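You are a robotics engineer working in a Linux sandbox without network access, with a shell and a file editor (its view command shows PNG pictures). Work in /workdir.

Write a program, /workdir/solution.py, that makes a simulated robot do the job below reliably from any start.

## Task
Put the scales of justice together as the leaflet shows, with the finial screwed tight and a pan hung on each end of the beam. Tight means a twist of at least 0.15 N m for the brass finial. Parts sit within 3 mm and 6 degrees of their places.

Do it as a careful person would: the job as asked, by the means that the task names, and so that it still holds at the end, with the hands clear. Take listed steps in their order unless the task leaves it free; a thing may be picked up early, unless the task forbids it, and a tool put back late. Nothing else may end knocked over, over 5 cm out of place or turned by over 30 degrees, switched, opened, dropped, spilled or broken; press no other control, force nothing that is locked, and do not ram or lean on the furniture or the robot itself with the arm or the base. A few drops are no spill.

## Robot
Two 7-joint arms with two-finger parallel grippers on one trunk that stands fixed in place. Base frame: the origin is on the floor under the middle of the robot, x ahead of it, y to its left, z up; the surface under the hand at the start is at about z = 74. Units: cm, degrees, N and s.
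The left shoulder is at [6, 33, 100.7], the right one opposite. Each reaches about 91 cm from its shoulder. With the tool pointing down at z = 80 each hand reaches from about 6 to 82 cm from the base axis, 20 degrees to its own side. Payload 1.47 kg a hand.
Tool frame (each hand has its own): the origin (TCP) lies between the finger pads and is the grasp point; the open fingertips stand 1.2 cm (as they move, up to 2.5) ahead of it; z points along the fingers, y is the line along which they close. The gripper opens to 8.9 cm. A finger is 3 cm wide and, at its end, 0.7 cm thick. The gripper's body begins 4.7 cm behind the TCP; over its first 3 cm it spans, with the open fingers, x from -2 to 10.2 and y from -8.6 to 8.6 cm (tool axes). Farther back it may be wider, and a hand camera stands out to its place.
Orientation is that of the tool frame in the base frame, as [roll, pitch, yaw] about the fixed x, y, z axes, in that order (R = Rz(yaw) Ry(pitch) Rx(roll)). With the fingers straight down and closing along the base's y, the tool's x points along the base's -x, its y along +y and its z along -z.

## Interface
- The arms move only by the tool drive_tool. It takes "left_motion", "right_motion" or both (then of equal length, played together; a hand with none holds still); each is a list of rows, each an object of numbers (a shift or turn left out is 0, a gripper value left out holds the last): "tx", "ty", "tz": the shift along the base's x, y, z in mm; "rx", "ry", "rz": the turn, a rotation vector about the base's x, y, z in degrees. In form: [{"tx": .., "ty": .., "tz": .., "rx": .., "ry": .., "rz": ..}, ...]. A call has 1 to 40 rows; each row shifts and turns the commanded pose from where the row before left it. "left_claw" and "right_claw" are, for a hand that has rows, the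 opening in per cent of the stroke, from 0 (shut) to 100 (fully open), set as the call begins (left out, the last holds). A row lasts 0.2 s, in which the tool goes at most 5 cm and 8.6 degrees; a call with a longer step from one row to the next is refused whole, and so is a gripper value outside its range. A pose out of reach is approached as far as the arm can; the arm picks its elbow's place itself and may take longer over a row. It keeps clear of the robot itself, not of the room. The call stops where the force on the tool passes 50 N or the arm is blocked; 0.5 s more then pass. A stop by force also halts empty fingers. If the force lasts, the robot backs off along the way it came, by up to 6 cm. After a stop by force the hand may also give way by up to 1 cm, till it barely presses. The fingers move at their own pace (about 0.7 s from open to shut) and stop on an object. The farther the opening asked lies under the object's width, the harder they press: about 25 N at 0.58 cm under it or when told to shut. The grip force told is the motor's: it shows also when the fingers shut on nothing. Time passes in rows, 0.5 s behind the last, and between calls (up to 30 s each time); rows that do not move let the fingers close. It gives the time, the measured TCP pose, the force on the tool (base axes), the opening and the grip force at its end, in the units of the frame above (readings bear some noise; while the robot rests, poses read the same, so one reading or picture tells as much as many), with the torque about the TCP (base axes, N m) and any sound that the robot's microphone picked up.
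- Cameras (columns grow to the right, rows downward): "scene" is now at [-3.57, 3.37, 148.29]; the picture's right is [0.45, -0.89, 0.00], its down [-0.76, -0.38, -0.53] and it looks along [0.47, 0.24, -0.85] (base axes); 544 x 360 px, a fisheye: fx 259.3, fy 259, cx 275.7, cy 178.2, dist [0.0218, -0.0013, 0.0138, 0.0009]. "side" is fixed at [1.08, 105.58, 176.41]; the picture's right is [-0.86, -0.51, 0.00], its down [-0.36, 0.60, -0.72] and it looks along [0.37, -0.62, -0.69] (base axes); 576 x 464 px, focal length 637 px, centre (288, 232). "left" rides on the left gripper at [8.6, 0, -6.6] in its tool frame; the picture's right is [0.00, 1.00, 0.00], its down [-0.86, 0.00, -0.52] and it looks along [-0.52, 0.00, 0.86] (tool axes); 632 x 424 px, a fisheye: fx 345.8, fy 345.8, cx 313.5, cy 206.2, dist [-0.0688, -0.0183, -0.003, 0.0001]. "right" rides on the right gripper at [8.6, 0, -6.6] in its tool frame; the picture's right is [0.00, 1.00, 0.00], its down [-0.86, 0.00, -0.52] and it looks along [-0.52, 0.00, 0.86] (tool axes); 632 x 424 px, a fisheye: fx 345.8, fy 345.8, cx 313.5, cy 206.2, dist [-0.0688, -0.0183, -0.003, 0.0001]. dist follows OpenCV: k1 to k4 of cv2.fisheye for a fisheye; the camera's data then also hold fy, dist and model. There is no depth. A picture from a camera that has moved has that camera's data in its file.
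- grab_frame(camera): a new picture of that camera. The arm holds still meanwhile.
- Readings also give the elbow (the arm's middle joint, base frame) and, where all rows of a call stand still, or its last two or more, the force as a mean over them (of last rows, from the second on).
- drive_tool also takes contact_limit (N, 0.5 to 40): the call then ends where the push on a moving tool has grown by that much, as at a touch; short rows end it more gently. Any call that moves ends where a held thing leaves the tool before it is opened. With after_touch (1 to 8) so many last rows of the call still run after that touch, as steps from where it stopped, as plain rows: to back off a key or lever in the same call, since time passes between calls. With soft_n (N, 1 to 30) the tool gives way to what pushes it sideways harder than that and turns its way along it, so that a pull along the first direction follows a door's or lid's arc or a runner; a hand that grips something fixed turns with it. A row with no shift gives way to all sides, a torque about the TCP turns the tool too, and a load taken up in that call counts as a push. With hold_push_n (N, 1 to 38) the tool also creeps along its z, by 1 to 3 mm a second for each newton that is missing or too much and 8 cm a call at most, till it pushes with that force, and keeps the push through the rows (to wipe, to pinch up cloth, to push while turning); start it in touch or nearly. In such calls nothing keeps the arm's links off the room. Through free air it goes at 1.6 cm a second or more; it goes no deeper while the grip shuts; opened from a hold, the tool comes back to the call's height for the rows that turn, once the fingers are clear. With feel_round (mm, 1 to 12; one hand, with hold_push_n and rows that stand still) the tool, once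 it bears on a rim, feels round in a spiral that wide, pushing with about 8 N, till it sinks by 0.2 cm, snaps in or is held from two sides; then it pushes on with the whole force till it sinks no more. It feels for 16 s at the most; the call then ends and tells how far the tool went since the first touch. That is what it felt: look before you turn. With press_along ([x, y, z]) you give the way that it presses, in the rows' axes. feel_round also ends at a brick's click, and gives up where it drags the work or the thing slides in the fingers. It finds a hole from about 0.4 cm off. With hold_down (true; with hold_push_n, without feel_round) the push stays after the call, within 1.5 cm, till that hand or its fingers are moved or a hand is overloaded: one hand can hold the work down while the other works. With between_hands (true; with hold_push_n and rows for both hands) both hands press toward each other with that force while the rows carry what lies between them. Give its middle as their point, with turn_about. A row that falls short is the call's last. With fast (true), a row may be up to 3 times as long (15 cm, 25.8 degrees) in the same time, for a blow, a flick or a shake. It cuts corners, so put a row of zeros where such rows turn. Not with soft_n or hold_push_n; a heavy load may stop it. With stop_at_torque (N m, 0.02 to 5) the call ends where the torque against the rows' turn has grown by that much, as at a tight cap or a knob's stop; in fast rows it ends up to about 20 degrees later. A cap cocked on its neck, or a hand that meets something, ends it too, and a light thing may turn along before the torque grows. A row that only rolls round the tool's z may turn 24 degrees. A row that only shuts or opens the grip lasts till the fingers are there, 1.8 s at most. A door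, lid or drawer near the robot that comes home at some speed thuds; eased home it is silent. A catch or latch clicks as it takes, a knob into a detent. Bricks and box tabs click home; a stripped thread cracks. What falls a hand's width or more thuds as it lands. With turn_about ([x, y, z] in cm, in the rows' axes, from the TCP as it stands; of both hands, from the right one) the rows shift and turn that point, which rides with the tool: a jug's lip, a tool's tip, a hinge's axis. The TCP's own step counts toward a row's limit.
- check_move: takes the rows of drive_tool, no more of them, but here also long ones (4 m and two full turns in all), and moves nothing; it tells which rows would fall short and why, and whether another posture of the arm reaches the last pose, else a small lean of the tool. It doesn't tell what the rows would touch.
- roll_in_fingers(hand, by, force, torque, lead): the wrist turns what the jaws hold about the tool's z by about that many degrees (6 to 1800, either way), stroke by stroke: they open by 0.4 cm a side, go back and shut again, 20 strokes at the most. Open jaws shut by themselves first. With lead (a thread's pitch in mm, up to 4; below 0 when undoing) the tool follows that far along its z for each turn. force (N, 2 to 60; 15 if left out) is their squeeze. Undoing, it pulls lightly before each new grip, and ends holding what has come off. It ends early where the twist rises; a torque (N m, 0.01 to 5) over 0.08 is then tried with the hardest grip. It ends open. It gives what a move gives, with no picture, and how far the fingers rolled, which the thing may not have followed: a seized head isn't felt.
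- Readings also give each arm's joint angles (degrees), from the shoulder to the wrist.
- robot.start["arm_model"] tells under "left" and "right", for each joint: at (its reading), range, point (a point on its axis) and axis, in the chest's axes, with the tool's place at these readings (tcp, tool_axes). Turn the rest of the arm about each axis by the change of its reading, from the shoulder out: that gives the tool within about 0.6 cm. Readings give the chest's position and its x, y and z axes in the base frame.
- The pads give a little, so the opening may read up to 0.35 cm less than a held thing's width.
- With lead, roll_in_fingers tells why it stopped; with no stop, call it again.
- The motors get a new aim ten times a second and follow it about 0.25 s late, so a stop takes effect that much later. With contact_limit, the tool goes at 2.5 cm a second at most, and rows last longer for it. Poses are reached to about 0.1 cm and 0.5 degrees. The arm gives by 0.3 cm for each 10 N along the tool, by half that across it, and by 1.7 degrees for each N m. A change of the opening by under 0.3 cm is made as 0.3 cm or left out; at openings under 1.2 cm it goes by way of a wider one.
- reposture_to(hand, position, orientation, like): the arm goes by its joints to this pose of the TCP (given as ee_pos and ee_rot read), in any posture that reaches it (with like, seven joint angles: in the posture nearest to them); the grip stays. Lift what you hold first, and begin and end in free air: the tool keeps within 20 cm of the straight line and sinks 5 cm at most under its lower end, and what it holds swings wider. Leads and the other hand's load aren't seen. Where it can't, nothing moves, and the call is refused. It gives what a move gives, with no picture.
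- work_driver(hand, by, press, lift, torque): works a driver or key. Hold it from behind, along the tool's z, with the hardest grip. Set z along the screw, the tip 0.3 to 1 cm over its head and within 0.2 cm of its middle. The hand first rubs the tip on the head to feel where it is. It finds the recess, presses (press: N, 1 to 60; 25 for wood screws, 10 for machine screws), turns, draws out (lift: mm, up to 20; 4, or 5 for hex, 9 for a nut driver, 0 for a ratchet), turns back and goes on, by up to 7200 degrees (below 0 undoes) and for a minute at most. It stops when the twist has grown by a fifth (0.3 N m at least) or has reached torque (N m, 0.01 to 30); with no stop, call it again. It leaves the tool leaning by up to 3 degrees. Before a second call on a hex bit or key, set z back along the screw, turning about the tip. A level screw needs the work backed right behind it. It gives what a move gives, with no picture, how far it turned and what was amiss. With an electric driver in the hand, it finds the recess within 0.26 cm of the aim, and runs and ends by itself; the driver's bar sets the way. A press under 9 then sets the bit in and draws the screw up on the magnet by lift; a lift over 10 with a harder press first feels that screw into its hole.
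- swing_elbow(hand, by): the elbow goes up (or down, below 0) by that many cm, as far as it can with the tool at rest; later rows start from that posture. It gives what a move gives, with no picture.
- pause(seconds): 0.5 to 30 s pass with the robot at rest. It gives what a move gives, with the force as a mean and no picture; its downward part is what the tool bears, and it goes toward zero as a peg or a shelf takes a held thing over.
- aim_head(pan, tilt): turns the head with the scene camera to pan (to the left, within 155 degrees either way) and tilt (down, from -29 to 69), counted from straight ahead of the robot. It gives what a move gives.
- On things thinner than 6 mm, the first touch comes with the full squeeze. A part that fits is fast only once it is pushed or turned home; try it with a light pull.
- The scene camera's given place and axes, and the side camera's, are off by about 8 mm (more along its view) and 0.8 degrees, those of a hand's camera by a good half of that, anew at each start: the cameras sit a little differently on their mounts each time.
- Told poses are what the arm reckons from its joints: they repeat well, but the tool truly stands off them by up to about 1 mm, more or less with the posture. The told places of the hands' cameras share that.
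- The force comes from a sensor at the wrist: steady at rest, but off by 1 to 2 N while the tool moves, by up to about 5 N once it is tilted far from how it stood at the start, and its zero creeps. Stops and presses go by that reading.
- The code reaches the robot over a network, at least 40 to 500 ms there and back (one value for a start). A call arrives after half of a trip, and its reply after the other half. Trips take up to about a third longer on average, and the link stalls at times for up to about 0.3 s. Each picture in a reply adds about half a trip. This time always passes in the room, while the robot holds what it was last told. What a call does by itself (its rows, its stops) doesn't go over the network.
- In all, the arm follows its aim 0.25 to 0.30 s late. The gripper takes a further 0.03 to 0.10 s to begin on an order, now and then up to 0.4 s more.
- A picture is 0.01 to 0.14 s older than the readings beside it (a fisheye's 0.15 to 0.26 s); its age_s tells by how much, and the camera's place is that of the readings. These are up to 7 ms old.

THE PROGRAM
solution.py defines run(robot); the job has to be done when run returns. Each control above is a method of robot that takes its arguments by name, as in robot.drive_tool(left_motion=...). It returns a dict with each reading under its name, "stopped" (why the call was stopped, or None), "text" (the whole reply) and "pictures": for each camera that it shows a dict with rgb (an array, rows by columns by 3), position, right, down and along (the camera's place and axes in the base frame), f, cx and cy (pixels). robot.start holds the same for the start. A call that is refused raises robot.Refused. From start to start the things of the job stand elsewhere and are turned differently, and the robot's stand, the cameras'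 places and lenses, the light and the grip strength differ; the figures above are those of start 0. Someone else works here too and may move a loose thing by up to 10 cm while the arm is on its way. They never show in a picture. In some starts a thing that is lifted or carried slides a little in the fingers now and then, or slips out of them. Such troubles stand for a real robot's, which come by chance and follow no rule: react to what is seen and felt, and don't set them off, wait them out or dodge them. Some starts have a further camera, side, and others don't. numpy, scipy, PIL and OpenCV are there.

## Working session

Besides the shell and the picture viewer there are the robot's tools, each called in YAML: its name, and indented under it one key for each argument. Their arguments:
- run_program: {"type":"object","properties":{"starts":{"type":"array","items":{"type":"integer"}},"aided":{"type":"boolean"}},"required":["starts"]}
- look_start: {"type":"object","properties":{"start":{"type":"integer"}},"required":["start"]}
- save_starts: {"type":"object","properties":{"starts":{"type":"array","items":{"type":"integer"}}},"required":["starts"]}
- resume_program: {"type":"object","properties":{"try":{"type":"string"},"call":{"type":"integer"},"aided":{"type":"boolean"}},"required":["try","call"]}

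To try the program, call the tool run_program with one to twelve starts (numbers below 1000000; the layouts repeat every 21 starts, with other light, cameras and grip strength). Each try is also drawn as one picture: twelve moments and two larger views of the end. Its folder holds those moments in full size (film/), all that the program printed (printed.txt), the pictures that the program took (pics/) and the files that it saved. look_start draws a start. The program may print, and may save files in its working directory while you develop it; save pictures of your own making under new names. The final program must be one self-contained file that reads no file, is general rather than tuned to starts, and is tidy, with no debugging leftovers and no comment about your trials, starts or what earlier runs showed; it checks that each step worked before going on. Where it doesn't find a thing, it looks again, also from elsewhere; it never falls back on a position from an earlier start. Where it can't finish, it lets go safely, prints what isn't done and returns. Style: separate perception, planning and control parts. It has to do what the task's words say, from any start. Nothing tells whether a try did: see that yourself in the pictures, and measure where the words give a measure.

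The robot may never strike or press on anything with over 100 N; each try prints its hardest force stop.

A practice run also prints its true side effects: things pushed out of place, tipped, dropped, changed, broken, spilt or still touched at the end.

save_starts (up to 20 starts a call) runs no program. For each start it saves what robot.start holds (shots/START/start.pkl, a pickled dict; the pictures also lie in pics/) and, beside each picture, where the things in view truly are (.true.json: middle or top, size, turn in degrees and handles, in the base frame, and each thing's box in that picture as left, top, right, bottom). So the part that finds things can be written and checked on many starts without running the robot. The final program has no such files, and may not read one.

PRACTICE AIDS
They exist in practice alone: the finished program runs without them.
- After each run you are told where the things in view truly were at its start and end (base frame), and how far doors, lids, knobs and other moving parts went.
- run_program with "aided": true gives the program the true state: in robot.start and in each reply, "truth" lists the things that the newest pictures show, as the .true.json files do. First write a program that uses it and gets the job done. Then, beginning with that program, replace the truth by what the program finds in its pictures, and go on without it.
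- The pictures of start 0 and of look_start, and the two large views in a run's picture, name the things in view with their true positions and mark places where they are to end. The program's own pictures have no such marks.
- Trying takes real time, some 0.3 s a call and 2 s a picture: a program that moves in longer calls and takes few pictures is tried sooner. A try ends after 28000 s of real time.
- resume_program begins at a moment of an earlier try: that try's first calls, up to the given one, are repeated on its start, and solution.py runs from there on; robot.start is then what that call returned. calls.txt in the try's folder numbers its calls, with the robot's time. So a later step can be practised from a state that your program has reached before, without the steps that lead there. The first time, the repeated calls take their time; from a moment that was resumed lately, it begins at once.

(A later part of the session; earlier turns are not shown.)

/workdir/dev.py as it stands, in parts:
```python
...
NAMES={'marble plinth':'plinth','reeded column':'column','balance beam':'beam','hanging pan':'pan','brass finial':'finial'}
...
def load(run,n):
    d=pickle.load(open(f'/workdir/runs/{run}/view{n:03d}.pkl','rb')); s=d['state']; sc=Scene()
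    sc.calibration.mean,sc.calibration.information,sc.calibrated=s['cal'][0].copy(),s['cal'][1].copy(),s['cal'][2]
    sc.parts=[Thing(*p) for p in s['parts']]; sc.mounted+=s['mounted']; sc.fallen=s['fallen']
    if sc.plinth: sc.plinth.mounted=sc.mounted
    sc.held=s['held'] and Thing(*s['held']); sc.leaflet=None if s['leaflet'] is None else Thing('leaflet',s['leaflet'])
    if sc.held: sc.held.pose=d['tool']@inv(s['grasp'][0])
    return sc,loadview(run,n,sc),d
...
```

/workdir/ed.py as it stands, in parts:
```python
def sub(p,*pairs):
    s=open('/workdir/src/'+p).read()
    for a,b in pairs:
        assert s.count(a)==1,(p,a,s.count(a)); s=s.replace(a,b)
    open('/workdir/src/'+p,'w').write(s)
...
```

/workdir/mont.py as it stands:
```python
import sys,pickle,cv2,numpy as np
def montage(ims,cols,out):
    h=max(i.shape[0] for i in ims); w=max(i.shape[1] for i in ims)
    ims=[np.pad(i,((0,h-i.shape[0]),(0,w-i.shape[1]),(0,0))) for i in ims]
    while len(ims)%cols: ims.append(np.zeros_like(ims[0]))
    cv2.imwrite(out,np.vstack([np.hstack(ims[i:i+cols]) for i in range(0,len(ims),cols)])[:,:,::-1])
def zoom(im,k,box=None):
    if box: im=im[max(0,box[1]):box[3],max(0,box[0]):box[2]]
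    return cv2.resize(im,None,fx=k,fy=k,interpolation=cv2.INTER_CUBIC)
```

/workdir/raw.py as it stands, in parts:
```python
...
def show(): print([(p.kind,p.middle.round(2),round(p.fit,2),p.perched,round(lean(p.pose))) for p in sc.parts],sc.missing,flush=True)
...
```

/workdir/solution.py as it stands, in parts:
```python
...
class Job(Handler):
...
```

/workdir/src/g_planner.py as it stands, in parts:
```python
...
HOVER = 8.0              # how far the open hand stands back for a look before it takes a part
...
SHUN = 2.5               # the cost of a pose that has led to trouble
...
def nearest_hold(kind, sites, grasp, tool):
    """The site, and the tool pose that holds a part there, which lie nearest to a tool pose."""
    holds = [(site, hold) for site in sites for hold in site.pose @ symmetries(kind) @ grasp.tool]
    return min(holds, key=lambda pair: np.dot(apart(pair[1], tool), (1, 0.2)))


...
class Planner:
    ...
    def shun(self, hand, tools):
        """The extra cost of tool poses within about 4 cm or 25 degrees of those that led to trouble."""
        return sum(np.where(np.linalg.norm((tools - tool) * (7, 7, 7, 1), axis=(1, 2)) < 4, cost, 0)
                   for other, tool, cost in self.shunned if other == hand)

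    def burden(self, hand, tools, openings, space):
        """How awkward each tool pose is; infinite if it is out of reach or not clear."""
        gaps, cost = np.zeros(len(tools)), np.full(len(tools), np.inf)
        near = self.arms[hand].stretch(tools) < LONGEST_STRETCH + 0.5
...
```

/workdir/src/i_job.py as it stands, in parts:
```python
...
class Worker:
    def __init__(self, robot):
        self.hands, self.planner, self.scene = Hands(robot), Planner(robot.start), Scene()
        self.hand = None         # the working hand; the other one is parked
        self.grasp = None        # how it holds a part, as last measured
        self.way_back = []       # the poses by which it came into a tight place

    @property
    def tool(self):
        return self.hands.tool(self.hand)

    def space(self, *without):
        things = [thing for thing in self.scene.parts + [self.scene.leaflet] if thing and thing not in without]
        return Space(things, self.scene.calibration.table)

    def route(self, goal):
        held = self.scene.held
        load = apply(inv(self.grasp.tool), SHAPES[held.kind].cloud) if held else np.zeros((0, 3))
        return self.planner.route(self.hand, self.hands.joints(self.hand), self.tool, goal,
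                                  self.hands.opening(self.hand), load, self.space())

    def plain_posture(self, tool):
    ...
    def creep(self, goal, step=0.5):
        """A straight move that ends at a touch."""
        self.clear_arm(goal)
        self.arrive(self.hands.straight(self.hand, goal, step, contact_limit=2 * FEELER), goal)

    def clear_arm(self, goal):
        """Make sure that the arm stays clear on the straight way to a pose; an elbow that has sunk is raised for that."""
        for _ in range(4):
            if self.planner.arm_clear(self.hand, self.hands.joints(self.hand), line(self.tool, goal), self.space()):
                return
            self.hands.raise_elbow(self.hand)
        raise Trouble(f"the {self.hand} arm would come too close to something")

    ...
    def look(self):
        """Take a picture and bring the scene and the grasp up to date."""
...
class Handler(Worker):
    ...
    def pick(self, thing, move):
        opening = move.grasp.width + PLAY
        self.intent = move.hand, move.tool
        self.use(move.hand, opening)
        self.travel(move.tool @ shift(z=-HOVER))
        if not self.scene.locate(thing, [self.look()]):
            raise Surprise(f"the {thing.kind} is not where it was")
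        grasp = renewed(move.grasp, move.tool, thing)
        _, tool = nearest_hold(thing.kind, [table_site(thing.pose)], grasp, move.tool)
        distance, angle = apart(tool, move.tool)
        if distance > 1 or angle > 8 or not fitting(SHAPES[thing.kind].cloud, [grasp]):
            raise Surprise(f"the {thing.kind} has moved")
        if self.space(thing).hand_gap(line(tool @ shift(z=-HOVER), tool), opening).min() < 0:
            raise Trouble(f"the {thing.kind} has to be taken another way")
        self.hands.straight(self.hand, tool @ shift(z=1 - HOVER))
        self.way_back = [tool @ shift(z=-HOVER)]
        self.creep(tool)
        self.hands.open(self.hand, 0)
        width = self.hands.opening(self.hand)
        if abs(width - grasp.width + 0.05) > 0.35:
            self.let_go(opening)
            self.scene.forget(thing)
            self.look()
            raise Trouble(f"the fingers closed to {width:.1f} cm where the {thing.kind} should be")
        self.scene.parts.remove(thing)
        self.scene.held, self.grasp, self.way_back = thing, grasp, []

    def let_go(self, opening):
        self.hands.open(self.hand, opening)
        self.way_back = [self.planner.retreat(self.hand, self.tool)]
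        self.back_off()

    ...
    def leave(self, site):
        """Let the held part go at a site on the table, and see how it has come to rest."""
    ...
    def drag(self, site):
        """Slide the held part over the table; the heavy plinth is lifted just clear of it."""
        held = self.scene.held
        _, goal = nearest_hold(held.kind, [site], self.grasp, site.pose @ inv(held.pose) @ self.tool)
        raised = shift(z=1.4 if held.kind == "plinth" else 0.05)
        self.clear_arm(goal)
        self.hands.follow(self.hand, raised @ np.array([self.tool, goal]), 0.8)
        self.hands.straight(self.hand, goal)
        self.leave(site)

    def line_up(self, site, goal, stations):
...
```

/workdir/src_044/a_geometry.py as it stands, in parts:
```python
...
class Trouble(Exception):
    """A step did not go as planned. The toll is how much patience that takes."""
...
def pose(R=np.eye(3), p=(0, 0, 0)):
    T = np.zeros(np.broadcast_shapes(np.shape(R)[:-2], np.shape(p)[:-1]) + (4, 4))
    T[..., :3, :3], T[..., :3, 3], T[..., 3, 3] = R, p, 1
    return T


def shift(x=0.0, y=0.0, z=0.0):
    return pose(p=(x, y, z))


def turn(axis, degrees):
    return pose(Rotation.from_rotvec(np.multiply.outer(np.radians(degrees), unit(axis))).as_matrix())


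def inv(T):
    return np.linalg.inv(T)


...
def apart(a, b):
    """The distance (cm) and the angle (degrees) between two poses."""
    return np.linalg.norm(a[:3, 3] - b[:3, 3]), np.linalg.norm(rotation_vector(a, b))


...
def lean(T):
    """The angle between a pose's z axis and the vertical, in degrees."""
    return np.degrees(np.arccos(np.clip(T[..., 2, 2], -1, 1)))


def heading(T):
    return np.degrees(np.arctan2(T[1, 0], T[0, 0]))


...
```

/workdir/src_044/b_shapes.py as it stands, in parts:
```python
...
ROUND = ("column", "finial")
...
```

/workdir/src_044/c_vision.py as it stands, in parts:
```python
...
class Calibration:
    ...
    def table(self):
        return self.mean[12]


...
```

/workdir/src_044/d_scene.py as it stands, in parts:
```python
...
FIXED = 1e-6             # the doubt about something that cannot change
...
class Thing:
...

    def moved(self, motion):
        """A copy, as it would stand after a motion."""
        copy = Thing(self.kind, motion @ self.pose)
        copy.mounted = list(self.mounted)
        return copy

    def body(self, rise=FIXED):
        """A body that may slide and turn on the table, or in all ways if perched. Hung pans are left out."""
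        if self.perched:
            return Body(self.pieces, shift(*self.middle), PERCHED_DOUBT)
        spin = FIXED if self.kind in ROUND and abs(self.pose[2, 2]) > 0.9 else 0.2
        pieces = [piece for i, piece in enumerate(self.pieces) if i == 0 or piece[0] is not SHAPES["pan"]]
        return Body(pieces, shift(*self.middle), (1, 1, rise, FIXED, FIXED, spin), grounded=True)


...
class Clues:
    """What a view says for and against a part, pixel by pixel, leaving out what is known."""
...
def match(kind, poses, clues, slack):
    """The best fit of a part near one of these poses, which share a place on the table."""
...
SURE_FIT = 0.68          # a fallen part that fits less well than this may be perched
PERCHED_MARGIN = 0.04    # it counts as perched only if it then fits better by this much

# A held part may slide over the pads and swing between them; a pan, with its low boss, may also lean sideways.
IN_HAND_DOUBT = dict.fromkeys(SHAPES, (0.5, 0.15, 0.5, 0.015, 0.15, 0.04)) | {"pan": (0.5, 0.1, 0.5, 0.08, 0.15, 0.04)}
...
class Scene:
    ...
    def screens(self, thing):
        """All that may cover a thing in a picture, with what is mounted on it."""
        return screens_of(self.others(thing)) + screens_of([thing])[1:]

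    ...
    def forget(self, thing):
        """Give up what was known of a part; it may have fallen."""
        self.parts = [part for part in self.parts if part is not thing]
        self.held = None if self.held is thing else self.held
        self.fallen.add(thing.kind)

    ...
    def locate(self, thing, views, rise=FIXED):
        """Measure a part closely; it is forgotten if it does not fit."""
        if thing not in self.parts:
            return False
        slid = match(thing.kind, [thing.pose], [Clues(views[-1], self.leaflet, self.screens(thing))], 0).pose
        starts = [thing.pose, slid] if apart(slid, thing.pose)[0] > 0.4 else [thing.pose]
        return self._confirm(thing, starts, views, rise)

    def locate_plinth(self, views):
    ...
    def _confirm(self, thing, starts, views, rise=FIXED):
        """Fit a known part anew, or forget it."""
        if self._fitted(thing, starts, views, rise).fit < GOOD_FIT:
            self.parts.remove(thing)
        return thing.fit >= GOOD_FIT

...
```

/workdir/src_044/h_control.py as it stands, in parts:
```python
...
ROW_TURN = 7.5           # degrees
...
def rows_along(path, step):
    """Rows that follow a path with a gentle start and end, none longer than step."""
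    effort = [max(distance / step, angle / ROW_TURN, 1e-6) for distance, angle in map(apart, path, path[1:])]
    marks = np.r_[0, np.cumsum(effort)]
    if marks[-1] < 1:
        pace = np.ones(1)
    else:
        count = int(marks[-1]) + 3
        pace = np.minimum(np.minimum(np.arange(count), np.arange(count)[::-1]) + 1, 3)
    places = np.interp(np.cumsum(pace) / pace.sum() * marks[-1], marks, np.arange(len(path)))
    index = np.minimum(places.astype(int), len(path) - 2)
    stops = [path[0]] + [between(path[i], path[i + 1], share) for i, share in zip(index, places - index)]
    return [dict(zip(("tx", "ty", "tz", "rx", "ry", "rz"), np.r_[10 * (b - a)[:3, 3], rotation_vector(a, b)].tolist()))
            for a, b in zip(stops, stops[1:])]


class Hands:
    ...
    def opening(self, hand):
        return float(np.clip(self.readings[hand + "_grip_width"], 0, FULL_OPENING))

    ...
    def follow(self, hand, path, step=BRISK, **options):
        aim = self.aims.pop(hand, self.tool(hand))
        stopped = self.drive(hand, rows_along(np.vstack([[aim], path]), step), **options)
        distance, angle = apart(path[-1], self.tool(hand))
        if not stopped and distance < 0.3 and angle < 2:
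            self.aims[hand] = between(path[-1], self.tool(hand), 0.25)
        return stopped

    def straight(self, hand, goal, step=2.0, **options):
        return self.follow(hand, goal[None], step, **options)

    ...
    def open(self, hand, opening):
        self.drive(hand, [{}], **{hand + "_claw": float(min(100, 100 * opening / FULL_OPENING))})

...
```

```bash
cd /workdir && cat ed.py && cat regress.py && python - <<'E'
from ed import *
sub('d_scene.py',('''        slid = match(thing.kind, [thing.pose], [Clues(views[-1], self.leaflet, self.screens(thing))], 0).pose
        starts = [thing.pose, slid] if apart(slid, thing.pose)[0] > 0.4 else [thing.pose]
        return self._confirm(thing, starts, views, rise)
''','''        turned = shift(*thing.middle) @ turn(Z, LIKELY_TURNS) @ shift(*-thing.middle) @ thing.pose
        moved = match(thing.kind, turned, [Clues(views[-1], self.leaflet, self.screens(thing))], 0).pose
        distance, angle = apart(moved, thing.pose)
        return self._confirm(thing, [thing.pose] + [moved] * (distance > 0.4 or angle > 3), views, rise)
'''),('''PERCHED_MARGIN = 0.04    # it counts as perched only if it then fits better by this much
''','''PERCHED_MARGIN = 0.04    # it counts as perched only if it then fits better by this much
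LIKELY_TURNS = np.array([0, 6, -6, 12, -12, 20, -20, 28, -28])   # of a part since it was last seen
'''))
E
cat > t.py <<'E'
from dev import *
run='047_start33'
for n in (41,42,49,51,52,53,54):
    sc,v,d=load(run,n); t=time.time()
    p=sc.plinth; y0=heading(p.pose); r=sc.locate(p,[v])
    print(n,r,'%.1f -> %.1f'%(y0,heading(p.pose)),p.pose[:2,3],'%.2f'%p.fit,d['truth'][0]['centre'],d['truth'][0]['yaw'],'%.1fs'%(time.time()-t))
E
python t.py
```

```text
def sub(p,*pairs):
    s=open('/workdir/src/'+p).read()
    for a,b in pairs:
        assert s.count(a)==1,(p,a,s.count(a)); s=s.replace(a,b)
    open('/workdir/src/'+p,'w').write(s)
def span(p,a,b,new):
    s=open('/workdir/src/'+p).read(); i=s.index(a); j=s.index(b,i) if b else len(s); open('/workdir/src/'+p,'w').write(s[:i]+new+s[j:])
import os; os.environ['OMP_NUM_THREADS']='1'; os.environ['OPENBLAS_NUM_THREADS']='1'
from dev import *
import re
cv2.setNumThreads(1)
cases=[]
for f in sorted(glob.glob('runs/*/view001.pkl')):
    run=f.split('/')[1]
    if int(run[:3])<22: continue
    L=open(f'runs/{run}/out.txt').read().split('\n'); vs=None
    for l in L:
        m=re.match(r'the (\w+) has left the fingers',l)
        if m: kind=m.group(1); vs=[]
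        m=re.match(r'  view (\d+)',l)
        if m and vs is not None: vs.append(int(m.group(1)))
        if l.startswith('  survey') and vs: cases.append((run,kind,vs)); vs=None
_f=Scene._fitted
for run,kind,vs in cases[int(sys.argv[1])::2]:
    sc,v,d=load(run,vs[0]); views=[loadview(run,n,sc) for n in vs]; sc.held=None
    truth=[t for n in vs for t in pickle.load(open(f'runs/{run}/view{n:03d}.pkl','rb'))['truth'] or []]
    def err(p): return min([np.linalg.norm(p.middle-t['centre']) for t in truth if NAMES.get(t['name'])==p.kind]+[99])
    notes=[]
    def f(s,thing,starts,views,rise=FIXED):
        if len(starts)>1:
            _f(s,thing,starts[:1],views,rise); old=(round(lean(thing.pose)),thing.fit,err(thing))
        _f(s,thing,starts,views,rise)
        new=(round(lean(thing.pose)),thing.fit,err(thing))
        if len(starts)>1 and (old[0]!=new[0] or abs(old[2]-new[2])>0.15): notes.append('CHANGED %s lean %d fit %.2f err %.2f -> lean %d fit %.2f err %.2f'%(thing.kind,*old,*new))
        return thing
    Scene._fitted=f
    t=time.time(); sc.survey(views)
    notes+=['BAD %s lean %d fit %.2f err %.2f'%(p.kind,lean(p.pose),p.fit,err(p)) for p in sc.parts if err(p)>0.45]+['MISSING '+k for k in sc.missing]
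    print(run,kind,vs[0],'%.0fs'%(time.time()-t),' | '.join(notes),flush=True)Traceback (most recent call last):
  File "/workdir/t.py", line 5, in <module>
    p=sc.plinth; y0=heading(p.pose); r=sc.locate(p,[v])
                                       ~~~~~~~~~^^^^^^^
  File "/workdir/src/d_scene.py", line 376, in locate
    return self._confirm(thing, [thing.pose] + [moved] * (distance > 0.4 or angle > 3), views, rise)
                                               ~~~~~~~~^~~~~~~~~~~~~~~~~~~~~~~~~~~~~~~
TypeError: can't multiply sequence by non-int of type 'numpy.bool'
```

```bash
cd /workdir && python - <<'E'
from ed import *
sub('d_scene.py',('''        return self._confirm(thing, [thing.pose] + [moved] * (distance > 0.4 or angle > 3), views, rise)
''','''        return self._confirm(thing, [thing.pose, moved] if distance > 0.4 or angle > 3 else [thing.pose], views, rise)
'''))
E
python t.py
```

```text
41 True 7.9 -> 7.7 [67.287 26.144] 0.75 [67.3, 26.1, 82.2] 8.0 0.2s
42 True 7.9 -> 26.0 [65.989 26.314] 0.76 [66.0, 26.3, 82.2] 26.0 0.3s
49 True 26.3 -> 25.9 [66.01  26.333] 0.72 [66.0, 26.3, 82.2] 26.0 0.2s
51 True 25.8 -> 25.7 [66.049 26.328] 0.74 [66.0, 26.3, 82.2] 26.0 0.2s
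52 True 0.8 -> -9.9 [65.94  26.438] 0.75 [66.0, 26.4, 82.2] -10.0 0.4s
53 True -1.1 -> -9.0 [65.939 26.408] 0.53 [66.0, 26.4, 82.2] -10.0 0.4s
54 True -1.6 -> -9.8 [65.905 26.374] 0.75 [66.0, 26.4, 82.2] -10.0 0.4s
```

```bash
cd /workdir && cat > reg2.py <<'E'
import os; os.environ['OMP_NUM_THREADS']='1'; os.environ['OPENBLAS_NUM_THREADS']='1'
import dev
from dev import *
import re
cv2.setNumThreads(1)
cases=[]
for f in sorted(glob.glob('runs/*/view001.pkl')):
    run=f.split('/')[1]
    if int(run[:3])<33: continue
    L=open(f'runs/{run}/out.txt').read().split('\n')
    for l,n in zip(L,L[1:]):
        m=re.match(r'  view (\d+)',l); k=re.match(r'  _fitted \S+ (\w+) (\w+) \[([^\]]*)\]',n)
        if m and k: cases.append((run,int(m[1]),k[1],np.array(k[3].split(),float)))
cases=[c for i,c in enumerate(cases) if c[2]!='plinth' or i%3==0]
full=dev.LIKELY_TURNS; N=0; T=[0,0]
for run,n,kind,p in cases[int(sys.argv[1])::2]:
    res=[]
    for i,turns in enumerate((full[:1],full)):
        dev.LIKELY_TURNS=turns
        sc,v,d=load(run,n); c=[q for q in sc.parts if q.kind==kind]
        if not c: break
        th=min(c,key=lambda q:np.linalg.norm(q.pose[:3,3]-p)); t=time.time()
        sc.locate(th,[v]); T[i]+=time.time()-t
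        err=min([np.linalg.norm(th.middle-t['centre']) for t in d['truth'] or [] if NAMES.get(t['name'])==kind]+[99])
        res.append((th.pose,th.fit,err))
    if len(res)<2: continue
    N+=1; a=apart(res[0][0],res[1][0])
    if a[0]>0.06 or a[1]>1.5: print(run,n,kind,'lean %.0f'%lean(res[0][0]),'moved %.2f %.1f'%a,'fit %.2f -> %.2f err %.2f -> %.2f'%(res[0][1],res[1][1],res[0][2],res[1][2]),flush=True)
print(N,T)
E
(timeout 560 python reg2.py 0 > rg0.txt 2>&1 &) ; timeout 560 python reg2.py 1 > rg1.txt 2>&1; sleep 5; cat rg0.txt rg1.txt
```

```text
034_start34 7 column lean 0 moved 0.00 20.0 fit 0.85 -> 0.87 err 0.06 -> 0.06
039_start102 9 column lean 0 moved 0.00 20.0 fit 0.86 -> 0.87 err 0.07 -> 0.07
039_start102 87 column lean 0 moved 0.00 20.0 fit 0.87 -> 0.89 err 0.09 -> 0.09
039_start102 92 beam lean 0 moved 1.22 8.9 fit 0.19 -> 0.45 err 1.19 -> 0.05
039_start109 29 column lean 0 moved 0.00 6.0 fit 0.85 -> 0.86 err 0.09 -> 0.09
047_start102 14 beam lean 0 moved 0.53 4.3 fit 0.30 -> 0.77 err 0.50 -> 0.05
047_start127 7 column lean 0 moved 0.00 28.0 fit 0.86 -> 0.86 err 0.03 -> 0.03
047_start127 41 column lean 0 moved 0.00 20.0 fit 0.86 -> 0.87 err 0.09 -> 0.09
047_start54 7 column lean 0 moved 0.00 20.0 fit 0.85 -> 0.86 err 0.08 -> 0.08
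047_start58 7 column lean 0 moved 0.00 12.0 fit 0.85 -> 0.86 err 0.06 -> 0.06
196 [41.22908926010132, 46.999157667160034]
034_start91 41 plinth lean 0 moved 0.07 2.7 fit 0.47 -> 0.67 err 0.06 -> 0.02
039_start109 7 column lean 0 moved 0.00 20.0 fit 0.84 -> 0.84 err 0.10 -> 0.10
039_start48 10 column lean 0 moved 0.00 28.0 fit 0.81 -> 0.83 err 0.06 -> 0.06
039_start57 9 column lean 0 moved 0.00 28.0 fit 0.88 -> 0.89 err 0.04 -> 0.04
039_start61 7 column lean 0 moved 0.00 12.0 fit 0.81 -> 0.82 err 0.04 -> 0.04
047_start109 7 column lean 0 moved 0.00 12.0 fit 0.82 -> 0.82 err 0.11 -> 0.12
047_start109 20 beam lean 0 moved 0.51 4.1 fit 0.37 -> 0.89 err 0.63 -> 0.16
047_start119 7 column lean 0 moved 0.00 20.0 fit 0.84 -> 0.85 err 0.05 -> 0.05
047_start127 14 column lean 0 moved 0.00 28.0 fit 0.87 -> 0.87 err 0.09 -> 0.09
047_start127 40 column lean 0 moved 0.00 6.0 fit 0.88 -> 0.89 err 0.06 -> 0.06
047_start33 52 plinth lean 0 moved 0.02 8.8 fit 0.43 -> 0.75 err 0.08 -> 0.08
047_start41 7 column lean 0 moved 0.00 12.0 fit 0.84 -> 0.85 err 0.08 -> 0.08
047_start57 9 column lean 0 moved 0.00 12.0 fit 0.87 -> 0.86 err 0.05 -> 0.05
195 [41.355257511138916, 46.0680091381073]
```

```bash
cd /workdir && python - <<'E'
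from ed import *
sub('d_scene.py',('''    def moved(self, motion):
''','''    @property
    def has_heading(self):
        """Whether a turn on the table would show."""
        return self.kind not in ROUND or abs(self.pose[2, 2]) < 0.9

    def moved(self, motion):
'''),('''        spin = FIXED if self.kind in ROUND and abs(self.pose[2, 2]) > 0.9 else 0.2
''','''        spin = 0.2 if self.has_heading else FIXED
'''),('''        turned = shift(*thing.middle) @ turn(Z, LIKELY_TURNS) @ shift(*-thing.middle) @ thing.pose
''','''        turns = turn(Z, LIKELY_TURNS if thing.has_heading else np.zeros(1))
        turned = shift(*thing.middle) @ turns @ shift(*-thing.middle) @ thing.pose
'''))
sub('i_job.py',('''        """Slide the held part over the table; the heavy plinth is lifted just clear of it."""
        held = self.scene.held
        _, goal = nearest_hold(held.kind, [site], self.grasp, site.pose @ inv(held.pose) @ self.tool)
        raised = shift(z=1.4 if held.kind == "plinth" else 0.05)
        self.clear_arm(goal)
        self.hands.follow(self.hand, raised @ np.array([self.tool, goal]), 0.8)
        self.hands.straight(self.hand, goal)
        self.leave(site)
''','''        """Slide the held part over the table. The heavy plinth is lifted just clear, and moved too slowly to swing."""
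        held = self.scene.held
        _, goal = nearest_hold(held.kind, [site], self.grasp, site.pose @ inv(held.pose) @ self.tool)
        raised, step = (shift(z=1.5), 0.2) if held.kind == "plinth" else (shift(z=0.05), 0.8)
        self.clear_arm(goal)
        self.hands.follow(self.hand, np.array([raised @ self.tool, raised @ goal, goal]), step)
        self.leave(site)
'''),('''        self.way_back = [tool @ shift(z=-HOVER)]
        self.creep(tool)
        self.hands.open(self.hand, 0)
        width = self.hands.opening(self.hand)
        if abs(width - grasp.width + 0.05) > 0.35:
            self.let_go(opening)
            self.scene.forget(thing)
            self.look()
            raise Trouble(f"the fingers closed to {width:.1f} cm where the {thing.kind} should be")
        self.scene.parts.remove(thing)
        self.scene.held, self.grasp, self.way_back = thing, grasp, []
''','''        self.way_back = [tool @ shift(z=-HOVER)]
        try:
            self.creep(tool)
        except Trouble:          # the things here may not lie as they are thought to
            self.scene.forget(thing)
            raise
        self.hands.open(self.hand, 0)
        width = self.hands.opening(self.hand)
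        if abs(width - grasp.width + 0.05) > 0.35:
            self.let_go(opening)
            self.scene.forget(thing)
            self.look()
            raise Trouble(f"the fingers closed to {width:.1f} cm where the {thing.kind} should be")
        self.scene.parts.remove(thing)
        self.scene.held, self.grasp, self.way_back = thing, grasp, []
'''))
sub('h_control.py',('''    """Rows that follow a path with a gentle start and end, none longer than step."""
    effort = [max(distance / step, angle / ROW_TURN, 1e-6) for distance, angle in map(apart, path, path[1:])]
''','''    """Rows that follow a path with a gentle start and end, none longer than step; short rows also turn less."""
    most_turn = min(ROW_TURN, 10 * step)
    effort = [max(distance / step, angle / most_turn, 1e-6) for distance, angle in map(apart, path, path[1:])]
'''))
sub('g_planner.py',('''        """The extra cost of tool poses within about 4 cm or 25 degrees of those that led to trouble."""
        return sum(np.where(np.linalg.norm((tools - tool) * (7, 7, 7, 1), axis=(1, 2)) < 4, cost, 0)
                   for other, tool, cost in self.shunned if other == hand)
''','''        """The extra cost of tool poses within about 4 cm or 25 degrees of those that led to trouble.

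        A pose that has failed four times is given up."""
        total = sum(np.where(np.linalg.norm((tools - tool) * (7, 7, 7, 1), axis=(1, 2)) < 4, cost, 0)
                    for other, tool, cost in self.shunned if other == hand)
        return np.where(total < 4 * SHUN, total, np.inf)
'''))
E
./build.sh log.py; sed -n 186,192p runs/047_start33/calls.txt; sed -n 255,260p runs/047_start33/calls.txt; cat res109.py; cat mock.py | head -60
```

```text
186 596.6 s pause
187 596.7 s grab_frame
188 598.2 s drive_tool
189 602.3 s drive_tool
190 603.4 s drive_tool
191 605.7 s drive_tool
192 606.6 s drive_tool
255 770.2 s pause
256 770.4 s grab_frame
257 782.4 s drive_tool
258 783.6 s pause
259 783.8 s grab_frame
260 785.2 s drive_tool

_init=Job.__init__
def _i(self,robot):
    _init(self,robot); self.scene.mounted.append(('column',shift(z=STEP_TOP))); self.scene.fallen|={'column','beam'}
Job.__init__=_i
PATIENCE=12
_und=Job.undone
Job.undone=lambda s: _und(s) if len(s.scene.mounted)<2 else ()
"""Offline kinematic mock: perfect perception, random drops and moves."""
import os; os.environ['OMP_NUM_THREADS']='1'; os.environ['OPENBLAS_NUM_THREADS']='1'
exec(open('/workdir/dev.py').read())
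import traceback
def layout(n):
    st=pickle.load(open(f'/workdir/shots/{n}/start.pkl','rb'))
    if os.path.exists(f'/workdir/layouts.pkl'): return st,pickle.load(open('/workdir/layouts.pkl','rb'))[n]
    raise SystemExit('no layouts')
class MHands(Hands):
    def __init__(s,job,start):
        s.job=job; s.readings=start; s.T={h:Hands.tool(s,h) for h in HANDS}; s.J={h:Hands.joints(s,h) for h in HANDS}; s.W={h:8.9 for h in HANDS}; s.next=0; s.time=0
    def tool(s,h): return s.T[h].copy()
    def joints(s,h): return s.J[h].copy()
    def opening(s,h): return s.W[h]
    def follow(s,h,path,step=3.5,**o):
        job=s.job; arm=job.planner.arms[h]
        pts=np.vstack([line(a,b) for a,b in zip([s.T[h]]+list(path),path)])
        drop=None
        if job.scene.held and len(path)>6 and job.drops>0 and job.rng.random()<job.pdrop: drop=job.rng.integers(2,len(pts))
        near=job.space().hand_gap(pts,s.W[h]).min()
        if near<-0.05: job.note('  HAND HITS %.2f %s'%(near,traceback.extract_stack()[-3].name+'/'+traceback.extract_stack()[-2].name))
        for i,T in enumerate(pts):
            J=arm.follow(T[None],s.J[h])
            if J is None: J=arm.follow(np.array([T,T,T]),s.J[h]) 
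            if J is None: job.note('  SHORT',traceback.extract_stack()[-3].name,traceback.extract_stack()[-2].name,T[:3,3].round(1),s.J[h].round(),arm.stretch(T).round(1)); return 'short'
            s.J[h]=J[-1]; s.T[h]=T.copy()
            if i==drop:
                job.drops-=1; s.W[h]=0; job.fall(job.scene.held,T@inv(job.grasp.tool)); return 'left'
    def reposture(s,h,g,j): s.T[h]=g.copy(); s.J[h]=j.copy()
    def open(s,h,o): s.W[h]=min(o,8.9) if o>0 else s.next
    def feel(s,h,w): pass
    def raise_elbow(s,h):
        arm=s.job.planner.arms[h]; j=s.J[h].copy(); s.job.note('  ELBOW',j.round()); j[2]*=0.5
        s.J[h]=arm.solve(s.T[h][None],j[None],25,np.array([1,1,0.02,1,1,1,1]))[0][0]
    def screw(s,*a): return True
    def bears_twist(s,*a): return True
class MScene(Scene):
    def survey(s,views):
        s.parts+=s.hidden; s.hidden=[]
        for p in s.parts: p.mounted=s.mounted if p.kind=='plinth' else []
    def update(s,v): pass
    def forget(s,t):
        if t in s.parts: s.hidden.append(t)
        Scene.forget(s,t)
    def locate(s,t,v,rise=0): return t in s.parts
    def locate_plinth(s,v): return True
    def locate_held(s,v): pass
    def deviation(s,i,v): return np.eye(4)
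class MJob(Job):
    def __init__(s,n,seed=0,drops=0,moves=0,verbose=False):
        st,parts=layout(n)
        class R: start=st
        Job.__init__(s,R); s.hands=MHands(s,st); s.scene=MScene(); s.rng=np.random.default_rng(seed*100+n)
        s.scene.hidden=[Thing(k,T.copy()) for k,T in parts if k!='leaflet']; s.scene.leaflet=Thing('leaflet',dict(parts)['leaflet'])
        s.drops,s.moves,s.pdrop,s.notes,s.verbose=drops,moves,0.3,[],verbose; s.picks=0
    def note(s,*a):
        s.notes.append(' '.join(map(str,a)))
        if s.verbose: _print(*a,flush=True)
    def view(s): return None
    def valid(s,t):
```

```bash
cd /workdir && cat > mkres.py <<'E'
import pickle,sys
run,n=sys.argv[1],int(sys.argv[2]); s=pickle.load(open(f'runs/{run}/view{n:03d}.pkl','rb'))['state']
open('res.py','w').write(open('log.py').read()+f'''

_init=Job.__init__
def _i(self,robot):
    _init(self,robot); self.scene.mounted+=[(k,np.array(T)) for k,T in {[(k,T.tolist()) for k,T in s['mounted']]}]
    self.scene.fallen|={s['fallen'] or 'set()'}; self.tight={s['tight']}
Job.__init__=_i
''')
E
python mkres.py 047_start33 41 && ./build.sh res.py && cat build.sh && tail -8 solution.py | cut -c1-200
```

```text
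#!/bin/bash
# usage: build.sh [extra dev files...]
cd /workdir; cat src/*.py "$@" > solution.py; python3 -m py_compile solution.py
        print('VERDICT','OK' if worst[0]<.3 and worst[1]<6 else 'FAIL',worst)


_init=Job.__init__
def _i(self,robot):
    _init(self,robot); self.scene.mounted+=[(k,np.array(T)) for k,T in [('column', [[0.9999999999999999, 6.92747623468822e-18, -5.239557604673511e-26, 0.0], [2.61536346199117e-17, 1.0, -2.277203373328
    self.scene.fallen|={'pan'}; self.tight=True
Job.__init__=_i
```

resume_program:
  try: "047_start33"
  call: 184
  aided: true

```text
start 33: the program ran to its end; ended at 1122 s after 220 calls; force stops 0; side effects: none; picture: runs/048_start33/film.png
truly, at the start (base frame, cm): marble plinth middle [67.3, 26.1, 82.2], turned 8.0 degrees; reeded column middle [56.6, 9.3, 79.5], turned -103.0 degrees; balance beam middle [70.1, 12.4, 75.2], turned -7.0 degrees; hanging pan middle [70.5, 51.1, 78.3], turned 138.0 degrees; hanging pan middle [62.2, -8.1, 78.3], turned 46.0 degrees; brass finial middle [47.1, 18.1, 75.2], turned 80.0 degrees
truly, at the end (base frame, cm): marble plinth middle [65.6, 24.8, 82.2], turned 37.0 degrees; reeded column middle [65.6, 24.8, 82.5], turned -76.0 degrees; balance beam middle [65.6, 24.8, 89.2], turned 36.0 degrees; hanging pan middle [58.8, 19.8, 85.8], turned 34.0 degrees; hanging pan middle [72.5, 29.7, 85.8], turned 35.0 degrees; brass finial middle [65.6, 24.8, 90.9], turned 176.0 degrees
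pan DROP | pan is not seen in its place | The scales are put together.
VERDICT OK [0.24 3.  ]
```

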